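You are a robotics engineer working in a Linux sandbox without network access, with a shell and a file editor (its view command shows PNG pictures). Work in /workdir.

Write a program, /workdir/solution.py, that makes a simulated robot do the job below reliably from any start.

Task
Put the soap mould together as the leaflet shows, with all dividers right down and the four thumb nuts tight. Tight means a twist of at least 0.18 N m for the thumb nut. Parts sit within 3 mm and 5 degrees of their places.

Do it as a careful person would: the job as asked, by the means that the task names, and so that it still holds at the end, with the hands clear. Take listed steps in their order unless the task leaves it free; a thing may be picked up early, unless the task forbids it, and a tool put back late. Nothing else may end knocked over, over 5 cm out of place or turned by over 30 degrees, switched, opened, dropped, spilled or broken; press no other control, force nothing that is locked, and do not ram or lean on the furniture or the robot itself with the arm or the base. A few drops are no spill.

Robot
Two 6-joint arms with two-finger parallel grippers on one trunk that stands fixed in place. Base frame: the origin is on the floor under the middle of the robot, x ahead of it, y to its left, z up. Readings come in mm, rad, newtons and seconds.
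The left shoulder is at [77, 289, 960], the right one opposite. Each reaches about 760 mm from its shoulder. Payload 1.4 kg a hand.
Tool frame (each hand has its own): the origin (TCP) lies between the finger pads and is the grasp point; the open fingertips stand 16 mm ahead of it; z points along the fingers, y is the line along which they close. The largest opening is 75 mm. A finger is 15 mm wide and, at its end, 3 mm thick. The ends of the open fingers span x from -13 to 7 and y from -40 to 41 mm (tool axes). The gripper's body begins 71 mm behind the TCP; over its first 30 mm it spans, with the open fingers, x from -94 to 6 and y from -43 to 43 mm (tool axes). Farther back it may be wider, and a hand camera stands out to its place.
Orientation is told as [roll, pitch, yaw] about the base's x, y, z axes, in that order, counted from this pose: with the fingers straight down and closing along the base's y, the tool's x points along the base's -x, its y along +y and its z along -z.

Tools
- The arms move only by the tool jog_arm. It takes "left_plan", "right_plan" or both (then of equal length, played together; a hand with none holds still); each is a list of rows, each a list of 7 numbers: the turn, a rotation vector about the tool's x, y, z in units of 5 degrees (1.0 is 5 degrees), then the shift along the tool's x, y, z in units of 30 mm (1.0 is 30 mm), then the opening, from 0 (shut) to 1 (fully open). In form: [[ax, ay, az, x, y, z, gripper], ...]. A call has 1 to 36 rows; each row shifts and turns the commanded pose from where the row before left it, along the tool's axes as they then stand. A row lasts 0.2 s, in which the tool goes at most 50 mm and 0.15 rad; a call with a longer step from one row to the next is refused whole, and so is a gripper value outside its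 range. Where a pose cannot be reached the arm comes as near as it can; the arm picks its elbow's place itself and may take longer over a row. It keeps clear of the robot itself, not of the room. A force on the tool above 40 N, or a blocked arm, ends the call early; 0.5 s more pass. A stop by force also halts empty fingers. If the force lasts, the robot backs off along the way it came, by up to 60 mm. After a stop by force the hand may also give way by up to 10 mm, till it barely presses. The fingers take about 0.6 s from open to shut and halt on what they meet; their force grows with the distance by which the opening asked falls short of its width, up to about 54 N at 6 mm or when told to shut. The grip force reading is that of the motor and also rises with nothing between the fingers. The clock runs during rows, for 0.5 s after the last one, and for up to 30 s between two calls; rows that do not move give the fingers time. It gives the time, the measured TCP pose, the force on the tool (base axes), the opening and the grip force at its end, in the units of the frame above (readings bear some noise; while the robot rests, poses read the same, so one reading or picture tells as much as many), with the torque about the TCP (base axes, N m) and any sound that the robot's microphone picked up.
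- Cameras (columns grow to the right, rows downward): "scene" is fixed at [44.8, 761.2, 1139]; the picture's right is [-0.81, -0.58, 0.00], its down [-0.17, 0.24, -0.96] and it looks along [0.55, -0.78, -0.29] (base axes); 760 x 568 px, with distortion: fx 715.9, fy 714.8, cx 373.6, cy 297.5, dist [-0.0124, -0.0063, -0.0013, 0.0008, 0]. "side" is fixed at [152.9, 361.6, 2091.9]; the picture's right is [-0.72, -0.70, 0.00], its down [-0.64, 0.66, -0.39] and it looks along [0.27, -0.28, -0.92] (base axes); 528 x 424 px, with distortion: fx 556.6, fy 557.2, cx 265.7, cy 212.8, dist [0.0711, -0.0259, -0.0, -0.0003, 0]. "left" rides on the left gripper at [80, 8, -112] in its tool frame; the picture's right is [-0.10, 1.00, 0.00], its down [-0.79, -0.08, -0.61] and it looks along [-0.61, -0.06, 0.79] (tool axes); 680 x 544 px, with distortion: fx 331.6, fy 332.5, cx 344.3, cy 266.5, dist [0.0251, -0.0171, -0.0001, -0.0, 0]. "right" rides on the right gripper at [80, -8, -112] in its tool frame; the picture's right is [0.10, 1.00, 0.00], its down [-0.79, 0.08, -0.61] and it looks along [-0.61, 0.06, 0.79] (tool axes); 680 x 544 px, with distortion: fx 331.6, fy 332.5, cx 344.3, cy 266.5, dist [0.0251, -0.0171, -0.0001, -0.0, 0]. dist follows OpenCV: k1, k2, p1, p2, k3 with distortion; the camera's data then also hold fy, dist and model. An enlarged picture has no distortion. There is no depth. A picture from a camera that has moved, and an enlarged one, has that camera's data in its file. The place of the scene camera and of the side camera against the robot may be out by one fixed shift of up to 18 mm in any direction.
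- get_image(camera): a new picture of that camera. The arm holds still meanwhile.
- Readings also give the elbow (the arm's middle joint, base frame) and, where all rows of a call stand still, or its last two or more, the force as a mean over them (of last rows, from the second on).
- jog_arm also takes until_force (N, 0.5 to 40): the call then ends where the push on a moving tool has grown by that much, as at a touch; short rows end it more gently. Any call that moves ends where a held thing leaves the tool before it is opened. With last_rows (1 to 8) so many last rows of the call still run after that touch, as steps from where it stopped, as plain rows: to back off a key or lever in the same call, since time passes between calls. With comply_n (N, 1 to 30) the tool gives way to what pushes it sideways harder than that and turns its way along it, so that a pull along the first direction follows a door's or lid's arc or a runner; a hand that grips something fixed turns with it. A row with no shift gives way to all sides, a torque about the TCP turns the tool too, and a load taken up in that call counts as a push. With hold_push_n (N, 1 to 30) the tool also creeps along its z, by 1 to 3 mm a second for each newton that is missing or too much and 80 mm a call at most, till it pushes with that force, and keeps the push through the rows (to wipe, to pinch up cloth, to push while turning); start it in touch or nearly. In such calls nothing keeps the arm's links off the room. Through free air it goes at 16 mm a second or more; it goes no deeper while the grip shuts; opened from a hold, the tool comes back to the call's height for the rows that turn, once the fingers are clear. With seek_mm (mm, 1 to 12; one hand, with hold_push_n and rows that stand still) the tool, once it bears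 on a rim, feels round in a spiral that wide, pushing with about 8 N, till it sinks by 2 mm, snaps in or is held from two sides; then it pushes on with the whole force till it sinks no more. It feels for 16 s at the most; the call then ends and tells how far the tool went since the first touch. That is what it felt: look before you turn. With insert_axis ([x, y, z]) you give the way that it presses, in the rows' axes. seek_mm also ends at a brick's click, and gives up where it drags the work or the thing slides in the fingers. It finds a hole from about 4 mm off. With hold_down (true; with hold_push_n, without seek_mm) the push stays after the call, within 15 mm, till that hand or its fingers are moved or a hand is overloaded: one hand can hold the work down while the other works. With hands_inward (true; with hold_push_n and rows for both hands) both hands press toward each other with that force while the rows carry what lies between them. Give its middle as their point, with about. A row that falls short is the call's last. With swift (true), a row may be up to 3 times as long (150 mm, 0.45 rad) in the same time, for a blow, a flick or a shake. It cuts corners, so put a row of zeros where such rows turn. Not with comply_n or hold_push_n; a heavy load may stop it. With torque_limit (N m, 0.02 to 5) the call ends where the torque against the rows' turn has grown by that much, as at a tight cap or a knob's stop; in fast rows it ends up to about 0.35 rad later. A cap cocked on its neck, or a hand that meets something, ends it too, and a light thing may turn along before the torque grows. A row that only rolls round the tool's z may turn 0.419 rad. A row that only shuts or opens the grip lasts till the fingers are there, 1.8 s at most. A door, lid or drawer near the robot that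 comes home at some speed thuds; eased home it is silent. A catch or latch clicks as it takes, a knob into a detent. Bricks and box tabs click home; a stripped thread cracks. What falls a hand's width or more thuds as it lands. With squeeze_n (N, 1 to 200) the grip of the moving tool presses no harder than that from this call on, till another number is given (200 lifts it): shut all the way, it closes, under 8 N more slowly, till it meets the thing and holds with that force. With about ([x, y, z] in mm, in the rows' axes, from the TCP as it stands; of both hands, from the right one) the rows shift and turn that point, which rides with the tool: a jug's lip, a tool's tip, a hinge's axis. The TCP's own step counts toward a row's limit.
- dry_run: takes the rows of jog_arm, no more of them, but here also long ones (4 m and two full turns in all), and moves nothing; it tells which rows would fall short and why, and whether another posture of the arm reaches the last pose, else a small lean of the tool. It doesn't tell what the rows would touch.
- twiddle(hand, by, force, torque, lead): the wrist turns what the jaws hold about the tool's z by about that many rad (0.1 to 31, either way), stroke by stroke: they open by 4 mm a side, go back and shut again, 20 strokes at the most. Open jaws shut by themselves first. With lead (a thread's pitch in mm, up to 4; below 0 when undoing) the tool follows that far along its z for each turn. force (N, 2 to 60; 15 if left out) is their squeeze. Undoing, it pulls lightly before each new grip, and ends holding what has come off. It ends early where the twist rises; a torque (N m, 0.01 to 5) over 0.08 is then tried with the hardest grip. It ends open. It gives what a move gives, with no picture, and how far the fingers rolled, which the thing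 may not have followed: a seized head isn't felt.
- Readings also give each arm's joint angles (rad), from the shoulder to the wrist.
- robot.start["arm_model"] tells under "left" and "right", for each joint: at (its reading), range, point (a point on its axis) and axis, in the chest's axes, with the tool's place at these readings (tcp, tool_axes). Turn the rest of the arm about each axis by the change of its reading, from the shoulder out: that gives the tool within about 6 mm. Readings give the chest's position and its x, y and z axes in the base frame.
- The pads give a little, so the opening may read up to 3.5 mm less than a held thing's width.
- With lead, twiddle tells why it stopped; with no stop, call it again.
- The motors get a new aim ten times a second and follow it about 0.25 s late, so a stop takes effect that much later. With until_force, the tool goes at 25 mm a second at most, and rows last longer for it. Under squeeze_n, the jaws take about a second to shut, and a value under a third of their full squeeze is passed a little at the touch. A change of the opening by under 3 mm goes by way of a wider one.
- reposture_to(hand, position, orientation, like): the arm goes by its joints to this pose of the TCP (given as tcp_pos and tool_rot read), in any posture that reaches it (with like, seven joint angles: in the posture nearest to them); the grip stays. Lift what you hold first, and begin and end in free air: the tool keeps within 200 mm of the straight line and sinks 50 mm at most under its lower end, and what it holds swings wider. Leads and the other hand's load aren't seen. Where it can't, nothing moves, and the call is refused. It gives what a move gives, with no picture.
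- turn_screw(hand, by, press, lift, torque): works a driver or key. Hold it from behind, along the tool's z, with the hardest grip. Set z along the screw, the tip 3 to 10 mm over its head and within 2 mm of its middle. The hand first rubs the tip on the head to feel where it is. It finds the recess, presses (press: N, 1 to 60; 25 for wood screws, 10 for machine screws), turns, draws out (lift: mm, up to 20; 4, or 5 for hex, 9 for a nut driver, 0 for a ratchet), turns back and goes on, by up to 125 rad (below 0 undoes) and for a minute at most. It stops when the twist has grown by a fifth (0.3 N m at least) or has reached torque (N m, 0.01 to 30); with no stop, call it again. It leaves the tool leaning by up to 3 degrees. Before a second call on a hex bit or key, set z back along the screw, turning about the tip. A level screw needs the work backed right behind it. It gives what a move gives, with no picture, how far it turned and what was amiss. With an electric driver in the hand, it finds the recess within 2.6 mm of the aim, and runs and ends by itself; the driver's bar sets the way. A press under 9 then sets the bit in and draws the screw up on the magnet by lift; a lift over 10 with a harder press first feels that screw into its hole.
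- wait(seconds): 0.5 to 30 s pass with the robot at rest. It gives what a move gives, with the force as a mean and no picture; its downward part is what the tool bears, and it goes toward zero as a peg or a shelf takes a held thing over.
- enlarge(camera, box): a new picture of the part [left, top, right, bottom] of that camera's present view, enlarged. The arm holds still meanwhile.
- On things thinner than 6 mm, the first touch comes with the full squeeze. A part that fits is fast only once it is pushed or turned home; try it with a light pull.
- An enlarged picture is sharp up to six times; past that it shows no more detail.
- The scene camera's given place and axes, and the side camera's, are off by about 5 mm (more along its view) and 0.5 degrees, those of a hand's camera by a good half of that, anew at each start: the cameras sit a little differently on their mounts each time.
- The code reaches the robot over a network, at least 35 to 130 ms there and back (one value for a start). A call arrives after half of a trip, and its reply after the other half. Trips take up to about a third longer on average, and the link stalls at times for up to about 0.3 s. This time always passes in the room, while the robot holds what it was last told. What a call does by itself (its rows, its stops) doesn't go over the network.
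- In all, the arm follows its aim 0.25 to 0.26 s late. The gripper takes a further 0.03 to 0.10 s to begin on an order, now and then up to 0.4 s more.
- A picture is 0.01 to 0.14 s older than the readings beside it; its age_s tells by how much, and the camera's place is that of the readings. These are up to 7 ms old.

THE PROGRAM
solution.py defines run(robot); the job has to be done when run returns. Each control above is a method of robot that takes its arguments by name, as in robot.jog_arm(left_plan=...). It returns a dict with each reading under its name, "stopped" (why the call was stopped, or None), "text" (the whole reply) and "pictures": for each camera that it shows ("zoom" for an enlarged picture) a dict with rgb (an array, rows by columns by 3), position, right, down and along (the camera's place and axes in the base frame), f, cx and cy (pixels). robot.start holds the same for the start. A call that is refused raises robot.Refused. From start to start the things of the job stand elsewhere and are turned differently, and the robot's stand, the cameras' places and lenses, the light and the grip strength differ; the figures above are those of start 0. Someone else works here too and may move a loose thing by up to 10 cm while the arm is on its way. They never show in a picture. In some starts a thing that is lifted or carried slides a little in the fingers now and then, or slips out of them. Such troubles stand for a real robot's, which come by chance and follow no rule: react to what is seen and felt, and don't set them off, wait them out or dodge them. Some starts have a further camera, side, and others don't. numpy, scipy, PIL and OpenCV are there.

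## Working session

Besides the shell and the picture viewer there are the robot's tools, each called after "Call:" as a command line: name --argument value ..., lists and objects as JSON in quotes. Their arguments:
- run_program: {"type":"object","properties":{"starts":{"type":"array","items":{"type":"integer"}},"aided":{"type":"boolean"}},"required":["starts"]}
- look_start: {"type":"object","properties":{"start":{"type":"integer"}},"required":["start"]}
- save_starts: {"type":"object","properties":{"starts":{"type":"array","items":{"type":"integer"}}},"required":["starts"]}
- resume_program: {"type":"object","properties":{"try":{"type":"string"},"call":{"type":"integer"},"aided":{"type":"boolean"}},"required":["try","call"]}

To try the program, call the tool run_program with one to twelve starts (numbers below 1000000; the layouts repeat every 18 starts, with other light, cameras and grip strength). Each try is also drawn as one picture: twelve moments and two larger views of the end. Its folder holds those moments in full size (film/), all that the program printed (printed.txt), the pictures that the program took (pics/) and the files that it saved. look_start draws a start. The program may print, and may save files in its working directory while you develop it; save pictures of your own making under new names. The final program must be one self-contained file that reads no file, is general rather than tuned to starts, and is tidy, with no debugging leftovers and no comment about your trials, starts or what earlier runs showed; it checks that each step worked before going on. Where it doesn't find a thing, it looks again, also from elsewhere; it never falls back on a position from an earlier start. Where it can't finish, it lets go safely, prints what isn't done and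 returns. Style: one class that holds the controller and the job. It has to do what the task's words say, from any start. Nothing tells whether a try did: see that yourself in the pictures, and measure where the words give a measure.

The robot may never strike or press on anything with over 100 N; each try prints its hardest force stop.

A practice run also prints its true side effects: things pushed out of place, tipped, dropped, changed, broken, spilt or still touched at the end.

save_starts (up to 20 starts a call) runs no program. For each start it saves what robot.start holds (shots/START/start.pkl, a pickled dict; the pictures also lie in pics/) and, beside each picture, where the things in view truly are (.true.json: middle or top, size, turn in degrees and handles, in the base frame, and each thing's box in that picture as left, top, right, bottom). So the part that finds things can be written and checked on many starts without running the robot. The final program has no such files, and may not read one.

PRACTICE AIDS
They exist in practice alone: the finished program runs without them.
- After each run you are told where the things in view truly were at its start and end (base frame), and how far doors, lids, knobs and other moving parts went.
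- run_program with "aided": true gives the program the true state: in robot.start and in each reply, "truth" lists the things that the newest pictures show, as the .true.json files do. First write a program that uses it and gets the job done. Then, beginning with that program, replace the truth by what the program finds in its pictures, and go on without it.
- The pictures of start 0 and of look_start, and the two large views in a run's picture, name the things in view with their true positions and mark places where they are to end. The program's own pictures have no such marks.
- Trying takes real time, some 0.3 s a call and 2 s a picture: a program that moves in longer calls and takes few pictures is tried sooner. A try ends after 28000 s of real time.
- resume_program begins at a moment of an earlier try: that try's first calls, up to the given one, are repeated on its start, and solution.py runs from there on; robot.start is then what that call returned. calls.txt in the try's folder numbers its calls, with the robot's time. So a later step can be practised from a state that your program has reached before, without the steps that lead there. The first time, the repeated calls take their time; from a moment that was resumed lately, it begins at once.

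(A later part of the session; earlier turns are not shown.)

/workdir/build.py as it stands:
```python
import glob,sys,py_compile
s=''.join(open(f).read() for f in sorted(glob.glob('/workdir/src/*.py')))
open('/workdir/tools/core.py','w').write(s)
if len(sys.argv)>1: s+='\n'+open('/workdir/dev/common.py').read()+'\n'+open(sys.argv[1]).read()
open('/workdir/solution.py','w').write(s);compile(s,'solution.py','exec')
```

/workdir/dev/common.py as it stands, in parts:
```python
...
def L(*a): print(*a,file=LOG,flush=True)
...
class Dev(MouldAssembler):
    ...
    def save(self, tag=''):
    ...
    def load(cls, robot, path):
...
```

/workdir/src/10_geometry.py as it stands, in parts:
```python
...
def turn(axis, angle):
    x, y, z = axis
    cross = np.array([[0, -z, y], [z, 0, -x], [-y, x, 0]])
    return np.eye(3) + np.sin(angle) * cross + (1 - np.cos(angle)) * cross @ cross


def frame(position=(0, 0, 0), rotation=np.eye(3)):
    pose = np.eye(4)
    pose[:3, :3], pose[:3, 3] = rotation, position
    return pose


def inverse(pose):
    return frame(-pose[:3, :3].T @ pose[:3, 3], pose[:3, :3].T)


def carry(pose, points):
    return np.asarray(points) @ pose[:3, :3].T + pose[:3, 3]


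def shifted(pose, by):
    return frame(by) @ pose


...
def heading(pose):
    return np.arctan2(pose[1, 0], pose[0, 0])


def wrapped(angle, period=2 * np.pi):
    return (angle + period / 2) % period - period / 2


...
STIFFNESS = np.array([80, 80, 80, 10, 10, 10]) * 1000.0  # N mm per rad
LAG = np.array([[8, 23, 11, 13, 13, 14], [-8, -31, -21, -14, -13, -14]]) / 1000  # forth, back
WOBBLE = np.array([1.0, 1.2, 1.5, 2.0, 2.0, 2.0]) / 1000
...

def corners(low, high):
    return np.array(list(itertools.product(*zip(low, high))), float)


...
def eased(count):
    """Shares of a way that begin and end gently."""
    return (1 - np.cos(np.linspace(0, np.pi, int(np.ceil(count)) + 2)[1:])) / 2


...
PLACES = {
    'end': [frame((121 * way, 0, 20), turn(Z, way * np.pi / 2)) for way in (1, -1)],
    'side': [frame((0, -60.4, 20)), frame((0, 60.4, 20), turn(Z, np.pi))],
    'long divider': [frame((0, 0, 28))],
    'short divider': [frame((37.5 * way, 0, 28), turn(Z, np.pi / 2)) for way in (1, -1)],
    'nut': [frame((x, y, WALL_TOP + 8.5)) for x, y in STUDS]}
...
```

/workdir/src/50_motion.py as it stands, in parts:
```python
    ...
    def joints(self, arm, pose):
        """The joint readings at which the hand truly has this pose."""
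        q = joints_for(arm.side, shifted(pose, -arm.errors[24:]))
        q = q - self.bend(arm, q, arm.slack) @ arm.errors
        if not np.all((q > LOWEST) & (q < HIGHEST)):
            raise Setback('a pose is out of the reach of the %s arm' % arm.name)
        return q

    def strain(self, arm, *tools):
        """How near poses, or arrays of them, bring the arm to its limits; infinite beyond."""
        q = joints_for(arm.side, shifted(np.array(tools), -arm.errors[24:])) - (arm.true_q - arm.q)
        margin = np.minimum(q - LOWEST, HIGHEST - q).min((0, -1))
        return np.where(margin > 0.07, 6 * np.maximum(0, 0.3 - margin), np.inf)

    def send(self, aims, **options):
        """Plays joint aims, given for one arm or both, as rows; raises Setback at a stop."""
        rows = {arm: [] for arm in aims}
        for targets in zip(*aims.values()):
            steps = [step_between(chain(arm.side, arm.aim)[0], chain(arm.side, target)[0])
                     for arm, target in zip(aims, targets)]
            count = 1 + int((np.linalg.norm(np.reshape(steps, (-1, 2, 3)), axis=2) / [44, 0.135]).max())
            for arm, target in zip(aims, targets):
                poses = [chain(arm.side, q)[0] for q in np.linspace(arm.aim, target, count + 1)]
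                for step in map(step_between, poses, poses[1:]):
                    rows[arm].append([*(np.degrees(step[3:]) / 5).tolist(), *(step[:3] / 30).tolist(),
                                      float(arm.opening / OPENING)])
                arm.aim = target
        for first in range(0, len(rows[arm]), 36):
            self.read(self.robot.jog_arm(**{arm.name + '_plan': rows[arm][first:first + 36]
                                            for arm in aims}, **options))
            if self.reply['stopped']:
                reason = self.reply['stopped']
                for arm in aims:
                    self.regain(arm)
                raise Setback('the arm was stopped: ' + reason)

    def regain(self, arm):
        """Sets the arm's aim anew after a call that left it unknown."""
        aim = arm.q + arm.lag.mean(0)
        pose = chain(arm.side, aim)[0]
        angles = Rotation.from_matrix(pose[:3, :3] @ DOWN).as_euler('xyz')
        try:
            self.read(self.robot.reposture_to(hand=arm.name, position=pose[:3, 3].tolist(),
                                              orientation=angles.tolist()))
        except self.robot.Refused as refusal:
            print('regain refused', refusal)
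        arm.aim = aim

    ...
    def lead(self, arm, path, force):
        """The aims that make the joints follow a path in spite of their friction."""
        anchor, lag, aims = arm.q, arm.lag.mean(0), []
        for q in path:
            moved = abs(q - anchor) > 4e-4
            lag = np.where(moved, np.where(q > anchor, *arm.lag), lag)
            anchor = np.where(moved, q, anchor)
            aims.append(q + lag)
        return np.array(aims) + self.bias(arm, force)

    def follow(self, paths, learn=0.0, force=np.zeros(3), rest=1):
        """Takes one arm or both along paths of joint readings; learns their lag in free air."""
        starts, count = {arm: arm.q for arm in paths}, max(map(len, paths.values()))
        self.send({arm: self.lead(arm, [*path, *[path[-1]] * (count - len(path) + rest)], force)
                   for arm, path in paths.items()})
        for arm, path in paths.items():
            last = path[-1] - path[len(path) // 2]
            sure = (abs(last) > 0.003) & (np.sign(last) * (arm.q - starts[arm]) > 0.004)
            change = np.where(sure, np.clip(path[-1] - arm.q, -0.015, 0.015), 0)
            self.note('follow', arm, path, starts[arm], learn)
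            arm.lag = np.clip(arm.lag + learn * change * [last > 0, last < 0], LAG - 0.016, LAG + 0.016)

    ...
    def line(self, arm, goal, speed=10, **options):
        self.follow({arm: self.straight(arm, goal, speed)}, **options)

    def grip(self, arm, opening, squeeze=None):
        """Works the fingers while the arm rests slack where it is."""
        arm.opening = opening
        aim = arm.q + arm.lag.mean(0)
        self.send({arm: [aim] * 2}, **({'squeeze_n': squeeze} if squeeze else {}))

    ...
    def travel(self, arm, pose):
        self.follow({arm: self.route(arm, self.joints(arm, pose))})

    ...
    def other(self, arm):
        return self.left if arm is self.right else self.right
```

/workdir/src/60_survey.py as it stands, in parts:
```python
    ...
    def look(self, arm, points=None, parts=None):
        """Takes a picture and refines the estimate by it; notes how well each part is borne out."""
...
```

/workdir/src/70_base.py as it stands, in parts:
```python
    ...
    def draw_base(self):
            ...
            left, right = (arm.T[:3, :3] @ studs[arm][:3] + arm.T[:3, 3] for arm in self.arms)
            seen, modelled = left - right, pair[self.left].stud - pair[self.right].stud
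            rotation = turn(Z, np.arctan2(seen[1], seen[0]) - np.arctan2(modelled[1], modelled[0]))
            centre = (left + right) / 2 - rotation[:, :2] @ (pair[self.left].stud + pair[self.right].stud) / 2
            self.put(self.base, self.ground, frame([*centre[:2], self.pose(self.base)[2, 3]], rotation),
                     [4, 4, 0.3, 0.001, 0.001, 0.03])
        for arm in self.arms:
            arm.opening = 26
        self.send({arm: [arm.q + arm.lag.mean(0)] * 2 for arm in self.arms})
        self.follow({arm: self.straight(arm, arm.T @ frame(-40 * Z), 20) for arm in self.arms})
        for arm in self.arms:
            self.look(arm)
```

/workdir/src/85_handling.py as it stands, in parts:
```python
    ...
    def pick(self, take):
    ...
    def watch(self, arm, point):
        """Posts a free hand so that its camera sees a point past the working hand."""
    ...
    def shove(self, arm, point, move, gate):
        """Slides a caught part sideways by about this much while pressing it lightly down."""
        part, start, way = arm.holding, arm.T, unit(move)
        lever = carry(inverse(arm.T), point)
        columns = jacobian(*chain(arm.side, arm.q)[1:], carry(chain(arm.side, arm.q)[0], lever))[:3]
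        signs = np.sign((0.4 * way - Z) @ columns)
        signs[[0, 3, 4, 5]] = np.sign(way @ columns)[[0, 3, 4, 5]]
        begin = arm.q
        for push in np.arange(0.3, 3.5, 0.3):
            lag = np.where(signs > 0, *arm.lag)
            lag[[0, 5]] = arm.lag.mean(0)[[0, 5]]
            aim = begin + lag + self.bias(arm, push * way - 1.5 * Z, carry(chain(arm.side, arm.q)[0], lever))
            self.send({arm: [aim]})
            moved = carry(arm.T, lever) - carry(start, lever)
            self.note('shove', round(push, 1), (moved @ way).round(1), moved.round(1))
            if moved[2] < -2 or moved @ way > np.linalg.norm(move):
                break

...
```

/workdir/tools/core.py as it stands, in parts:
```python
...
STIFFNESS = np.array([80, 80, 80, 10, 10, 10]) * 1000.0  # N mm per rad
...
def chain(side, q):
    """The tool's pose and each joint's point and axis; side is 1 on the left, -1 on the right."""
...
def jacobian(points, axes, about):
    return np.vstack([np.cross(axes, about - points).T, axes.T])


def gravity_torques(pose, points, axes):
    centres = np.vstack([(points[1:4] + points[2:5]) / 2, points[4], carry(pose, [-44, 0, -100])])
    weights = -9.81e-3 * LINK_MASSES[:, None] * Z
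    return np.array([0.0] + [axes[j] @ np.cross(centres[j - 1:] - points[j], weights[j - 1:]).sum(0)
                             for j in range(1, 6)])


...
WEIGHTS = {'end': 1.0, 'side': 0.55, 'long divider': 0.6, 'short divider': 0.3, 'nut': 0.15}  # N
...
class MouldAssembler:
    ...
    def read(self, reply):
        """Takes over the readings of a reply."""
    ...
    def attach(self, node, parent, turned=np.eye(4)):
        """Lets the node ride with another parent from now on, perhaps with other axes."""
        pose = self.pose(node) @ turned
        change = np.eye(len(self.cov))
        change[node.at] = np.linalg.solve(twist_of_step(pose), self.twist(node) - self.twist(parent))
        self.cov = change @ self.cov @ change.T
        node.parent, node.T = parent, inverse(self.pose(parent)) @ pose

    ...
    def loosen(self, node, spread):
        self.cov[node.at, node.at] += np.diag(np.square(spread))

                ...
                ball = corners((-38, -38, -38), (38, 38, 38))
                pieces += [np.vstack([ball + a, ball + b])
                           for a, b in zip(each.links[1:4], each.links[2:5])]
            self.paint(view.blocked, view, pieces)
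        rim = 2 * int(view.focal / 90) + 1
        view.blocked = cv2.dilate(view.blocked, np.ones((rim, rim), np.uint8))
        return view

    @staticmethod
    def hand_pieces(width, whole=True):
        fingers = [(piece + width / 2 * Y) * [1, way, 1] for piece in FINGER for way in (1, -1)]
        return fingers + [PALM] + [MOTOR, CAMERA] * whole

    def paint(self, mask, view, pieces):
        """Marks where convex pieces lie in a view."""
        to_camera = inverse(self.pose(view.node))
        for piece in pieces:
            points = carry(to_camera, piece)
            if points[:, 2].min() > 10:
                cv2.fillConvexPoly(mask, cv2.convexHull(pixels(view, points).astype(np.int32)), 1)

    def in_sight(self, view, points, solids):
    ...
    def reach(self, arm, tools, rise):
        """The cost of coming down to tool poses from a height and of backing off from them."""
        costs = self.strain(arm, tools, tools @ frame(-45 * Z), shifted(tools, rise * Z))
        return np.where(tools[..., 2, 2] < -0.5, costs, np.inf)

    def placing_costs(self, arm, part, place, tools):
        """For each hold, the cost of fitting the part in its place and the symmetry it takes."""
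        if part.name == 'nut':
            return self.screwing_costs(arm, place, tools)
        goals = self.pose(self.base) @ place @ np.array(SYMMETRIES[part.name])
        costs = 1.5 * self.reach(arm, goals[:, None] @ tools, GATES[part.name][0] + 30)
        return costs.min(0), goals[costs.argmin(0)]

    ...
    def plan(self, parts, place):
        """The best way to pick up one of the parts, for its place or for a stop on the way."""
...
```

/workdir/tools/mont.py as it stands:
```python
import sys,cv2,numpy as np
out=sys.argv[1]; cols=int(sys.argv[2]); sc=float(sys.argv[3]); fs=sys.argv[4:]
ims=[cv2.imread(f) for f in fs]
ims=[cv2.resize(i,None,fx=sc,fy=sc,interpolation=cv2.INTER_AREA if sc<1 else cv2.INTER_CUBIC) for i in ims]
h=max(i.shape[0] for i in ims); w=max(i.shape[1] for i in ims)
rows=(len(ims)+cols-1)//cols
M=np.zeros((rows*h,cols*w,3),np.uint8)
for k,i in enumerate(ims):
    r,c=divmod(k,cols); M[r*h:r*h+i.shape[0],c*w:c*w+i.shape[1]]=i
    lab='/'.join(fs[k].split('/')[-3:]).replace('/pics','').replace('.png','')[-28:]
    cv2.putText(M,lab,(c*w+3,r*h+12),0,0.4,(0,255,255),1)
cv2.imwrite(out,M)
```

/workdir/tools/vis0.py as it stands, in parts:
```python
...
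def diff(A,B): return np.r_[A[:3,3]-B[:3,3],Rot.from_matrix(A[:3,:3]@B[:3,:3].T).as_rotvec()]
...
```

View /workdir/v/m.jpg

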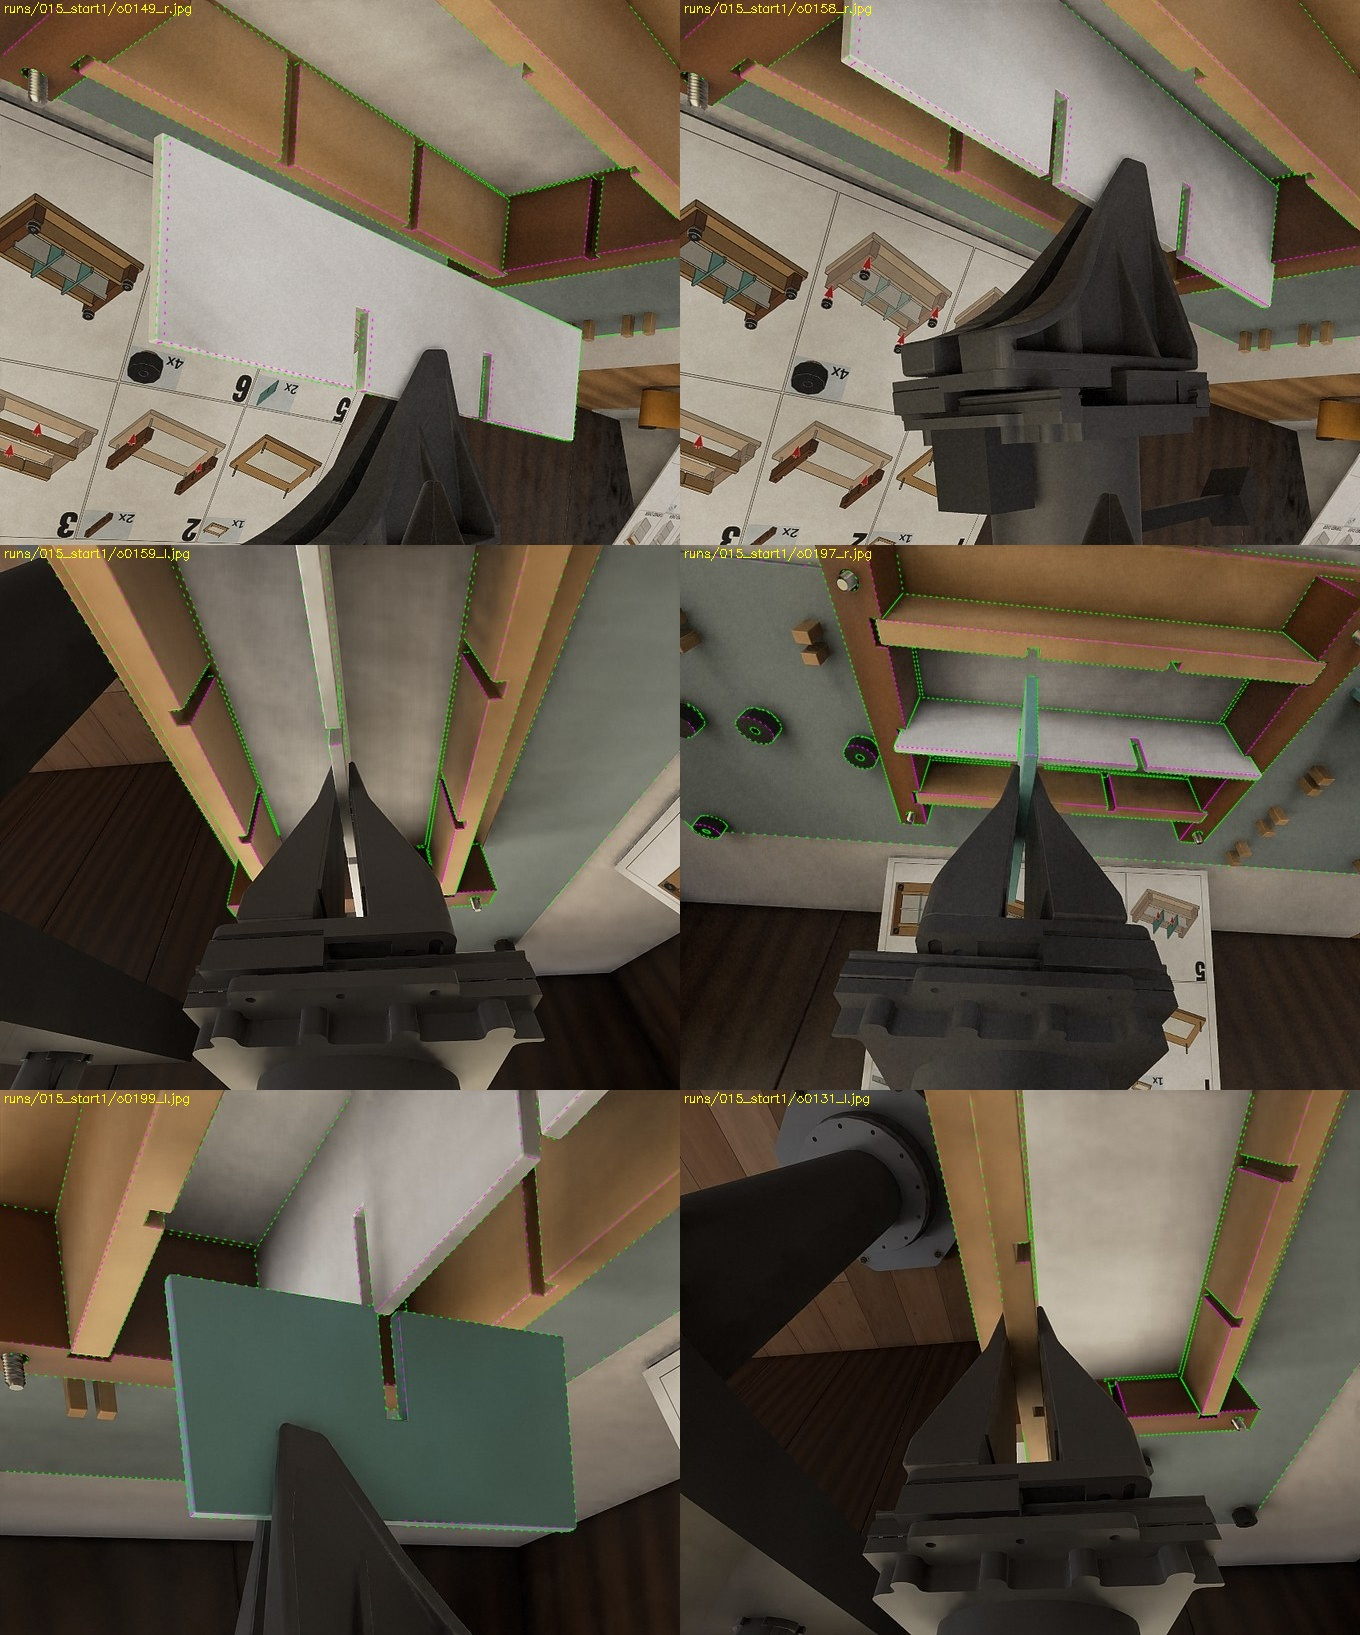

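```bash
cd /workdir && cat > tools/lag.py <<'EOF'
from off import *
R=[]
for k,f in enumerate(sys.argv[1:]):
    for e in pickle.load(open(f,'rb')):
        p=e['path'];last=p[-1]-p[len(p)//2];speed=np.abs(np.diff(np.vstack([e['start'],p]),axis=0)).max(0)
        pose,pts,ax=chain(e['side'],e['q']);G=gravity_torques(pose,pts,ax)
        w=jacobian(pts,ax,pose[:3,3])[:3].T@(WEIGHTS.get(e['hold'],0)*Z)/STIFFNESS
        R.append((f.split('start')[1].split('/')[0]+str(e['side']),(e['aim']-e['q']-w)*1e3,last,speed,G,e['learn'],e['q'],np.sign(p[-1]-p[max(0,len(p)-3)])))
key=np.array([r[0] for r in R]);E,D,S,G,Lr,Q,Sg=(np.array([r[i] for r in R]) for i in range(1,8))
for j in range(6):
  for nm,sel in (('slow',Lr>0),('fast',(Lr==0)&(S.max(1)>.04))):
    for sg in (1,-1):
        m=(D[:,j]*sg>.006)&sel&(Sg[:,j]==sg)
        if m.sum()<4: continue
        A=np.c_[np.ones(m.sum()),G[m,j]-G[:,j].mean()]
        if j in(0,5): A=A[:,:1]
        c=np.linalg.lstsq(A,E[m,j],rcond=None)[0];res=E[m,j]-A@c
        print(j,nm,sg,m.sum(),'G',G[:,j].mean().round(1),G[m,j].min().round(1),G[m,j].max().round(1),c,'res',res.std().round(1),[res[key[m]==k].mean().round(1) for k in sorted(set(key[m]))])
EOF
python3 tools/lag.py runs/013_start1/follows.pkl runs/015_start1/follows.pkl | sed 's/np.float64//g'
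```

```text
0 slow 1 4 G 0.0 0.0 0.0 [7.2] res 1.2 [(1.6), (-0.5)]
0 slow -1 4 G 0.0 0.0 0.0 [-9.77] res 2.7 [(-2.6), (2.6)]
0 fast 1 17 G 0.0 0.0 0.0 [8.52] res 4.3 [(1.6), (-1.8)]
0 fast -1 21 G 0.0 0.0 0.0 [-7.96] res 2.7 [(-1.7), (1.9)]
1 slow 1 15 G 10.2 8.9 14.9 [21.35  2.72] res 4.1 [(-1.4), (0.5)]
1 fast 1 28 G 10.2 5.0 14.2 [22.19  1.63] res 2.5 [(-0.1), (0.1)]
1 fast -1 20 G 10.2 2.3 11.0 [-30.9   -2.61] res 2.8 [(1.2), (-1.5)]
2 slow 1 16 G 5.5 4.4 5.9 [10.55 -3.66] res 8.3 [(0.2), (-0.1)]
2 fast 1 18 G 5.5 4.6 6.8 [14.2  -2.98] res 3.9 [(-0.6), (0.9)]
2 fast -1 19 G 5.5 4.6 6.4 [-17.99  -7.66] res 4.6 [(0.6), (-0.6)]
3 slow -1 16 G 0.3 -0.1 0.4 [-9.06  5.48] res 5.9 [(0.1), (-0.0)]
3 fast 1 21 G 0.3 -0.2 0.6 [12.5   7.91] res 3.1 [(1.1), (-1.2)]
3 fast -1 27 G 0.3 -0.0 1.5 [-10.05  -3.91] res 8.5 [(3.9), (-3.6)]
4 fast 1 15 G 0.0 -0.1 0.1 [ 13.76 -26.94] res 2.4 [(1.8), (-2.1)]
4 fast -1 16 G 0.0 -0.0 0.3 [-12.3  -30.85] res 2.2 [(0.1), (-0.1)]
5 slow 1 4 G 0.0 -0.0 0.0 [13.33] res 3.3 [(5.5), (-1.8)]
5 slow -1 4 G 0.0 -0.0 0.0 [-13.39] res 3.0 [(-2.1), (2.1)]
5 fast 1 18 G 0.0 -0.0 0.0 [15.15] res 3.6 [(1.6), (-1.6)]
5 fast -1 20 G 0.0 -0.0 0.0 [-12.38] res 2.5 [(0.2), (-0.2)]
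```

```bash
cd /workdir && python3 - <<'EOF'
p='src/10_geometry.py';s=open(p).read()
s=s.replace("LAG = np.array([[8, 23, 11, 13, 13, 14], [-8, -31, -21, -14, -13, -14]]) / 1000","LAG = np.array([[8, 22, 12, 13, 13, 14], [-8, -31, -18, -11, -13, -13]]) / 1000")
s=s.replace('''def corners(low, high):''','''def friction_scale(side, q):
    """The shoulder's friction grows with the weight that it bears."""
    return np.r_[1, (gravity_torques(*chain(side, q))[1] + 2) / 12.2, np.ones(4)]


def corners(low, high):''',1)
open(p,'w').write(s)
p='src/50_motion.py';s=open(p).read()
s=s.replace("aims.append(q + lag)","aims.append(q + lag * friction_scale(arm.side, q))")
s=s.replace("aim = arm.q + arm.lag.mean(0)\n        pose","aim = self.slack_aim(arm)\n        pose")
s=s.replace('''        aim = arm.q + arm.lag.mean(0)
        self.send({arm: [aim] * 2},''','''        self.send({arm: [self.slack_aim(arm)] * 2},''')
s=s.replace('''    def regain(self''','''    @staticmethod
    def slack_aim(arm):
        """The aim at which the arm stays where it is and pushes nowhere."""
        return arm.q + arm.lag.mean(0) * friction_scale(arm.side, arm.q)

    def regain(self''')
s=s.replace('''    def send(self, aims, **options):
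        """Plays joint aims, given for one arm or both, as rows; raises Setback at a stop."""
        rows = {arm: [] for arm in aims}
''','''    def send(self, aims, **options):
        """Plays joint aims, given for one arm or both, as rows; raises Setback at a stop."""
        rows, longest = {arm: [] for arm in aims}, np.array([44, 0.135]) * (3 if 'swift' in options else 1)
''')
s=s.replace("/ [44, 0.135]).max())","/ longest).max())")
s=s.replace("force=np.zeros(3), rest=1):","force=np.zeros(3), rest=1, **options):")
s=s.replace("for arm, path in paths.items()})\n        for arm, path","for arm, path in paths.items()}, **options)\n        for arm, path")
open(p,'w').write(s)
p='src/70_base.py';s=open(p).read()
s=s.replace("[arm.q + arm.lag.mean(0)] * 2","[self.slack_aim(arm)] * 2")
open(p,'w').write(s)
p='src/85_handling.py';s=open(p).read()
s=s.replace("aim = begin + lag + self.bias","aim = begin + lag * friction_scale(arm.side, begin) + self.bias")
open(p,'w').write(s)
EOF
cat > src/87_nuts.py <<'EOF'

    # ------------------------------------------------------------------------ the nuts

    def stroke_angles(self, arm, seat, tools):
        """For holds of a nut on its seat: the turns about the stud, and which of them a stroke spans."""
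        outward = seat[:3, 3] - arm.links[0]
        middle = np.arctan2(outward[1], outward[0]) - heading(seat) - np.arctan2(-tools[:, 1, 0], -tools[:, 0, 0])
        angles = middle[:, None] + np.linspace(2.1, -2.1, 43)
        turns = np.tile(np.eye(4), (*angles.shape, 1, 1))
        turns[..., :3, :3] = Rotation.from_rotvec(angles.reshape(-1, 1) * Z).as_matrix().reshape(*angles.shape, 3, 3)
        poses = seat @ turns @ tools[:, None]
        free = self.strain(arm, poses, shifted(poses, 12 * Z)) < 1.1
        free[:, 21] &= self.reach(arm, poses[:, 21], 45) < 1.1
        return angles, np.c_[np.cumprod(free[:, 21::-1], 1)[:, :0:-1], np.cumprod(free[:, 21:], 1)] > 0

    def screwing_costs(self, arm, place, tools):
        seat = self.pose(self.base) @ place
        angles, spanned = self.stroke_angles(arm, seat, tools)
        costs = np.where(spanned.sum(1) > 14, 30 / (spanned.sum(1) + 1), np.inf)
        return costs, np.array([seat @ frame(rotation=turn(Z, angle)) for angle in angles[:, 21]])

    def swing(self, arm, seat, hold, start, end, speed, **options):
        """Turns the hand about a stud; start and end are (angle, lift)."""
        shares = eased(1.3 * abs(end[0] - start[0]) / speed + 1)
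        stops = np.add(start, shares[:, None] * np.subtract(end, start))
        poses = [seat @ frame(lift * Z, turn(Z, angle)) @ hold for angle, lift in stops]
        self.follow({arm: [self.joints(arm, pose) for pose in poses]}, **options)
EOF
cat > dev/e4.py <<'EOF'
def rep(a,arm,seat,hold,tag):
    T=inverse(seat)@arm.T@inverse(hold)
    L(a.robot.n,a.reply['time_s'],tag,'pos',T[:3,3].round(2),'ang %.3f'%heading(T),'tilt',T[:2,2].round(3),'w',arm.width,'aim-q',((arm.aim-arm.q)*1e3).round(0),'tq',a.reply[arm.name+'_wrist_torque'])
def run(robot):
    a=Dev.load(robot,'/workdir/runs/015_start1/state0244.pkl')
    for arm in a.arms: arm.lag=LAG.copy()
    nuts=[p for p in a.kit if p.name=='nut']
    place=min(PLACES['nut'],key=lambda place: carry(a.pose(a.base), place[:3, 3]) @ [0.1, 1, 0])
    take=a.plan(nuts,place);L('plan',take.arm.name,take.direct,take.cost,np.arcsin(take.hold[2,0]));a.pick(take)
    arm,part=take.arm,take.part;w=a.other(arm);part.place=place
    cost,goal=a.placing_costs(arm,part,place,inverse(part.T)[None]);take.turned=np.eye(4)
    on=inverse(a.pose(a.base))@goal[0]
    a.travel(arm,shifted(goal[0],38*Z)@inverse(part.T))
    L('watch',a.watch(w,goal[0][:3,3]+20*Z))
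    near=[a.base]+[p for p in a.kit if p.done]+[part]
    def see(tag,own=True):
        a.look(w,carry(a.pose(a.base)@place,corners((-45,-45,-40),(45,45,45))),near)
        if own: a.look(arm,carry(a.pose(a.base)@place,corners((-45,-45,-40),(45,45,45))),near)
        T=inverse(a.pose(a.base)@on)@a.pose(part);L(a.robot.n,tag,'nut',T[:3,3].round(2),T[:2,2].round(3),'base',a.pose(a.base)[:2,3].round(1),'%.3f'%heading(a.pose(a.base)))
    def to(lift,speed,**k):
        a.line(arm,shifted(a.pose(a.base)@on,lift*Z)@inverse(part.T),speed,**k);rep(a,arm,a.pose(a.base)@on,inverse(part.T),'to %s'%lift)
    see('38');to(22,4,learn=.9);see('22');a.save('hover')
    to(5,3);see('down');a.save('down')
    hold=inverse(part.T);seat=a.pose(a.base)@on
    angles,sp=a.stroke_angles(arm,seat,hold[None]);A=wrapped(angles[0][sp[0]]);L('range',A[0],A[-1])
    lift=(inverse(seat)@a.pose(part))[2,3];start=0
    a.grip(arm,0,12)
    for k in range(4):
        a.swing(arm,seat,hold,(start,lift),(A[-1],lift-.6),.13,force=-1.5*Z);rep(a,arm,seat,hold,'turned')
        a.attach(part,a.base);a.grip(arm,36);rep(a,arm,seat,hold,'open');a.loosen(part,[.5,.5,1,.03,.03,0]);see('free',False)
        seat=a.pose(a.base)@on;lift=(inverse(seat)@a.pose(part))[2,3];start=A[0]
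        a.swing(arm,seat,hold,(A[-1],lift),(start,lift),.3,swift=True);rep(a,arm,seat,hold,'back')
        a.grip(arm,0);rep(a,arm,seat,hold,'shut')
    a.grip(arm,36);a.save('end')
EOF
python3 build.py dev/e4.py; cd tools; python3 t9.py 1 | tail -4
```

```text
   nut [513. -63.] r x-1 z5 lean15 roll0 op43 c0.9 0.3s
   nut [513. 179.] l x-2 z6 lean21 roll0 op43 c2.9 1.6s
   nut [349. 179.] r x-0 z6 lean5 roll0 op43 c1.9 0.2s
   nut [349. -63.] r x0 z6 lean-5 roll0 op43 c1.4 0.2s
```

Call:
resume_program --try "015_start1" --call 244

```text
start 1: the program ran to its end; ended at 582 s after 41 calls; force stops 0; side effects: none; picture: runs/016_start1/film.png
truly, at the start (base frame, mm): mould base middle [477.0, 75.0, 779.0], turned -90.0 degrees; mould end middle [694.0, -196.0, 764.0], turned 160.0 degrees; mould side middle [680.0, 426.0, 764.0], turned 59.0 degrees; short divider middle [406.0, 318.0, 774.0], turned -90.0 degrees; mould end middle [419.0, -387.0, 764.0], turned 67.0 degrees; mould side middle [546.0, 373.0, 766.0], turned -90.0 degrees; short divider middle [406.0, -162.0, 774.0], turned -90.0 degrees; long divider middle [486.0, 373.0, 774.0], turned -90.0 degrees; thumb nut middle [495.0, -112.0, 755.0], turned -46.0 degrees; thumb nut middle [476.0, -187.0, 755.0], turned -90.0 degrees; thumb nut middle [476.0, -247.0, 755.0], turned -90.0 degrees; thumb nut middle [622.0, -313.0, 755.0], turned -131.0 degrees; mould kit board middle [506.0, 78.0, 752.0], turned -90.0 degrees
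truly, at the end (base frame, mm): mould base middle [432.0, 56.0, 779.0], turned -91.0 degrees; mould end middle [434.0, 178.0, 782.0], turned -1.0 degrees; mould side middle [372.0, 59.0, 782.0], turned 89.0 degrees; short divider middle [433.0, 95.0, 790.0], turned 179.0 degrees; mould end middle [431.0, -65.0, 782.0], turned 179.0 degrees; mould side middle [493.0, 56.0, 782.0], turned -91.0 degrees; short divider middle [432.0, 20.0, 790.0], turned 179.0 degrees; long divider middle [433.0, 58.0, 790.0], turned -91.0 degrees; thumb nut middle [495.0, -112.0, 755.0], turned -46.0 degrees; thumb nut middle [348.0, -63.0, 815.0], turned -69.0 degrees; thumb nut middle [476.0, -247.0, 755.0], turned -90.0 degrees; thumb nut middle [622.0, -313.0, 755.0], turned -130.0 degrees; mould kit board middle [506.0, 78.0, 752.0], turned -90.0 degrees; soap mould leaflet middle [767.0, 80.0, 873.0], turned -88.0 degrees
```

```bash
cd /workdir && cat $(ls -d runs/* | tail -1)/log.txt | grep -v "saved" | cut -c1-190
```

```text
plan right True 0.7535987755982988 -0.2617993877991494
245 483.8   go l 18 [-2  1  1  2 -2 -2] [-269 -278  102  168  -57 -256] [-0.6  0.2 -0.5]
246 488.0   go r 17 [ -3   5 -12  11  -1  -1] [-170  267 -257  314  183  222] [ 1.3 -0.9  0.7]
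247 488.0 look right ba 0.71/45
248 491.3   go r 10 [-3 -2  4 -2  0  7] [ -5  45 -12 -32   2  -2] [-0.5 -1.3 -0.3]
249 492.8 gripped 24.8 [-0.78  1.36 -0.7  -0.    0.   -0.01]
250 494.8   go r 6 [-3 -3 -3  5  1  0] [  0 -17 -12  29   0   0] [ 0.5 -1.3  1.5]
251 498.5   go r 14 [-1  4 -8  9  1  5] [119 -10  56 -54 -14 -64] [ 0.4 -0.   0.5]
252 503.7   go l 22 [ 1  4  4 -8  2  2] [ 463   -5  192 -444   69   96] [ 0.2 -0.5 -1.5]
watch True
253 503.7 look left ba 0.76/19
254 503.7 look right ba 0.80/97 nu 0.87/18
254 38 nut [-1.03 -0.41 38.  ] [-0.01  0.01] base [428.   49.3] 1.554
255 506.8   go r 8 [ 3  5 -5  5 -3  1] [  0  11   6 -15  -1   2] [-1.3  1.2 -0.8]
255 506.8 to 22 pos [ 0.04 -0.09 23.93] ang 0.003 tilt [-0.01  0.  ] w 24.8 aim-q [ -6.  23.   7.  -7. -16.  15.] tq [-0.13, 0.01, 0.07]
256 506.8 look left ba 0.70/19
257 506.8 look right ba 0.77/97 nu 0.89/18
257 22 nut [-0.15 -0.23 23.22] [-0.01  0.  ] base [427.8  49.6] 1.554
258 510.2   go r 11 [ 2  2  0 -2  1  1] [  0  17  11 -25  -1   2] [-0.2  0.4 -0.7]
258 510.2 to 5 pos [-0.23  0.07  5.63] ang 0.000 tilt [ 0. -0.] w 24.8 aim-q [ -8.  24.   8. -10. -12.  15.] tq [-0.21, 0.03, 0.06]
259 510.2 look left ba 0.71/19
260 510.2 look right ba 0.73/97 nu 0.87/18
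260 down nut [-0.22  0.18  5.62] [ 0. -0.] base [427.8  49.5] 1.553
range 1.8997748621561064 -1.900225137843894
262 517.3   go r 22 [-10   7 -12  21 -11  83] [  0  59 -91 244  14 840] [ 3.3 -1.   0.3]
262 517.3 turned pos [-1.89  1.78  4.55] ang -1.814 tilt [0. 0.] w 25.2 aim-q [ -2.  37. -23.  39. -22.  97.] tq [0.62, -0.79, 0.99]
263 518.3 open pos [-5.91  1.49  3.52] ang -1.801 tilt [0.02 0.01] w 36.3 aim-q [ -3.  -7.  -2. -11.  -6.  14.] tq [0.29, -0.18, 0.25]
264 518.3 shaken end side short divider nut
264 518.3 look left ba 0.47/19
264 free nut [-1.29  0.91  5.75] [ 0.01 -0.01] base [424.5  47. ] 1.552
265 523.3   go r 19 [-2 -2 -9 10 -4 -8] [   -6    92  -149   404  -207 -1765] [0.9 0.7 2.6]
265 523.3 back pos [-1.47  1.2   2.57] ang 1.901 tilt [0.01 0.01] w 36.1 aim-q [-12.  21. -24.  22.  11. -21.] tq [0.09, 0.03, -0.09]
266 524.8 shut pos [1.12 1.44 2.62] ang 1.900 tilt [-0.    0.01] w 25.3 aim-q [-5. -2. -3. 12.  2. -0.] tq [-0.03, 0.05, -0.01]
268 536.4   go r 40 [-11  -2 -13  33 -22  72] [   6   93 -149  406  205 1773] [ 0.8 -1.1  3.8]
268 536.4 turned pos [0.33 1.14 2.09] ang -1.819 tilt [-0.    0.01] w 25.3 aim-q [ -3.  25. -26.  31. -20.  82.] tq [0.55, -0.73, 0.89]
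269 537.4 open pos [-3.43  0.58  2.39] ang -1.810 tilt [0.01 0.01] w 36.4 aim-q [ -2.  -3.  -2. -12.  -5.  10.] tq [0.3, -0.16, 0.24]
270 537.4 look left ba 0.50/18
270 free nut [-1.4   1.02  5.2 ] [ 0.01 -0.01] base [424.3  46.6] 1.551
271 542.2   go r 19 [-3 -2 -9 10 -5 -8] [   -6    92  -148   403  -207 -1765] [1.5 0.7 2.9]
271 542.2 back pos [-1.76  1.51  2.35] ang 1.903 tilt [0.   0.01] w 36.3 aim-q [-13.  21. -25.  22.  10. -20.] tq [0.07, 0.05, -0.08]
272 543.4 shut pos [0.38 1.85 2.61] ang 1.904 tilt [-0.    0.01] w 25.1 aim-q [-7. -2. -3. 12.  2.  2.] tq [0.08, 0.01, 0.03]
274 555.0   go r 40 [-12  -3 -10  28 -20  78] [   6   93 -149  406  204 1773] [ 1.6 -1.5  3.4]
274 555.0 turned pos [0.25 2.58 1.37] ang -1.811 tilt [0.   0.01] w 25.1 aim-q [ -4.  24. -23.  27. -18.  88.] tq [0.52, -0.65, 0.84]
275 556.0 open pos [-3.49  2.28  1.79] ang -1.801 tilt [0.02 0.01] w 36.1 aim-q [ -2.  -2.  -2. -12.  -4.  11.] tq [0.3, -0.14, 0.21]
276 556.0 look left ba 0.47/19
276 free nut [-1.33  1.07  4.68] [-0. -0.] base [424.1  46.3] 1.550
277 560.8   go r 19 [-3 -2 -6  8 -5 -9] [   -6    92  -148   403  -207 -1765] [0.7 0.1 2. ]
277 560.8 back pos [-0.97  1.46  2.14] ang 1.902 tilt [0.   0.01] w 36.0 aim-q [-13.  21. -21.  21.  10. -22.] tq [0.06, -0.01, -0.07]
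278 562.3 shut pos [0.02 1.83 2.44] ang 1.904 tilt [-0.    0.01] w 24.9 aim-q [-5. -2. -3.  6.  2.  3.] tq [-0.02, 0.02, -0.01]
280 573.9   go r 40 [-14  -3  -8  24 -15  73] [   6   93 -149  406  204 1773] [ 2.8 -2.3  2.9]
280 573.9 turned pos [-0.13  3.54  2.02] ang -1.815 tilt [0. 0.] w 24.8 aim-q [ -6.  25. -22.  22. -14.  83.] tq [0.61, -0.69, 0.87]
281 574.9 open pos [-3.65  3.24  2.  ] ang -1.808 tilt [0.02 0.01] w 35.9 aim-q [ -2.  -4.  -3. -11.  -4.   7.] tq [0.33, -0.11, 0.23]
282 574.9 look left ba 0.44/19
282 free nut [-1.47  1.08  4.11] [-0.01  0.  ] base [424.   46.1] 1.549
283 579.8   go r 19 [ -6 -11   5   2  -7  -8] [   -6    91  -148   403  -208 -1765] [ 0.2 -0.8  2.9]
283 579.8 back pos [0.21 1.85 1.35] ang 1.906 tilt [0.01 0.01] w 35.7 aim-q [-16.  12. -11.  14.   8. -20.] tq [0.06, 0.03, -0.07]
284 580.9 shut pos [0.51 2.2  1.73] ang 1.905 tilt [0.01 0.01] w 24.4 aim-q [-6. -1. -3.  3.  2.  0.] tq [-0.07, 0.02, 0.0]
```

```bash
cd /workdir && r=runs/016_start1 && python3 tools/mont.py v/m.jpg 2 1 $r/o0256_l.jpg $r/o0257_r.jpg $r/o0259_l.jpg $r/o0264_l.jpg $r/o0282_l.jpg $r/film/$(ls $r/film | tail -3 | head -1); ls $r/film
```

```text
00_181s.png
01_204s.png
02_227s.png
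03_254s.png
04_285s.png
05_327s.png
06_348s.png
07_386s.png
08_432s.png
09_484s.png
10_537s.png
11_582s.png
```

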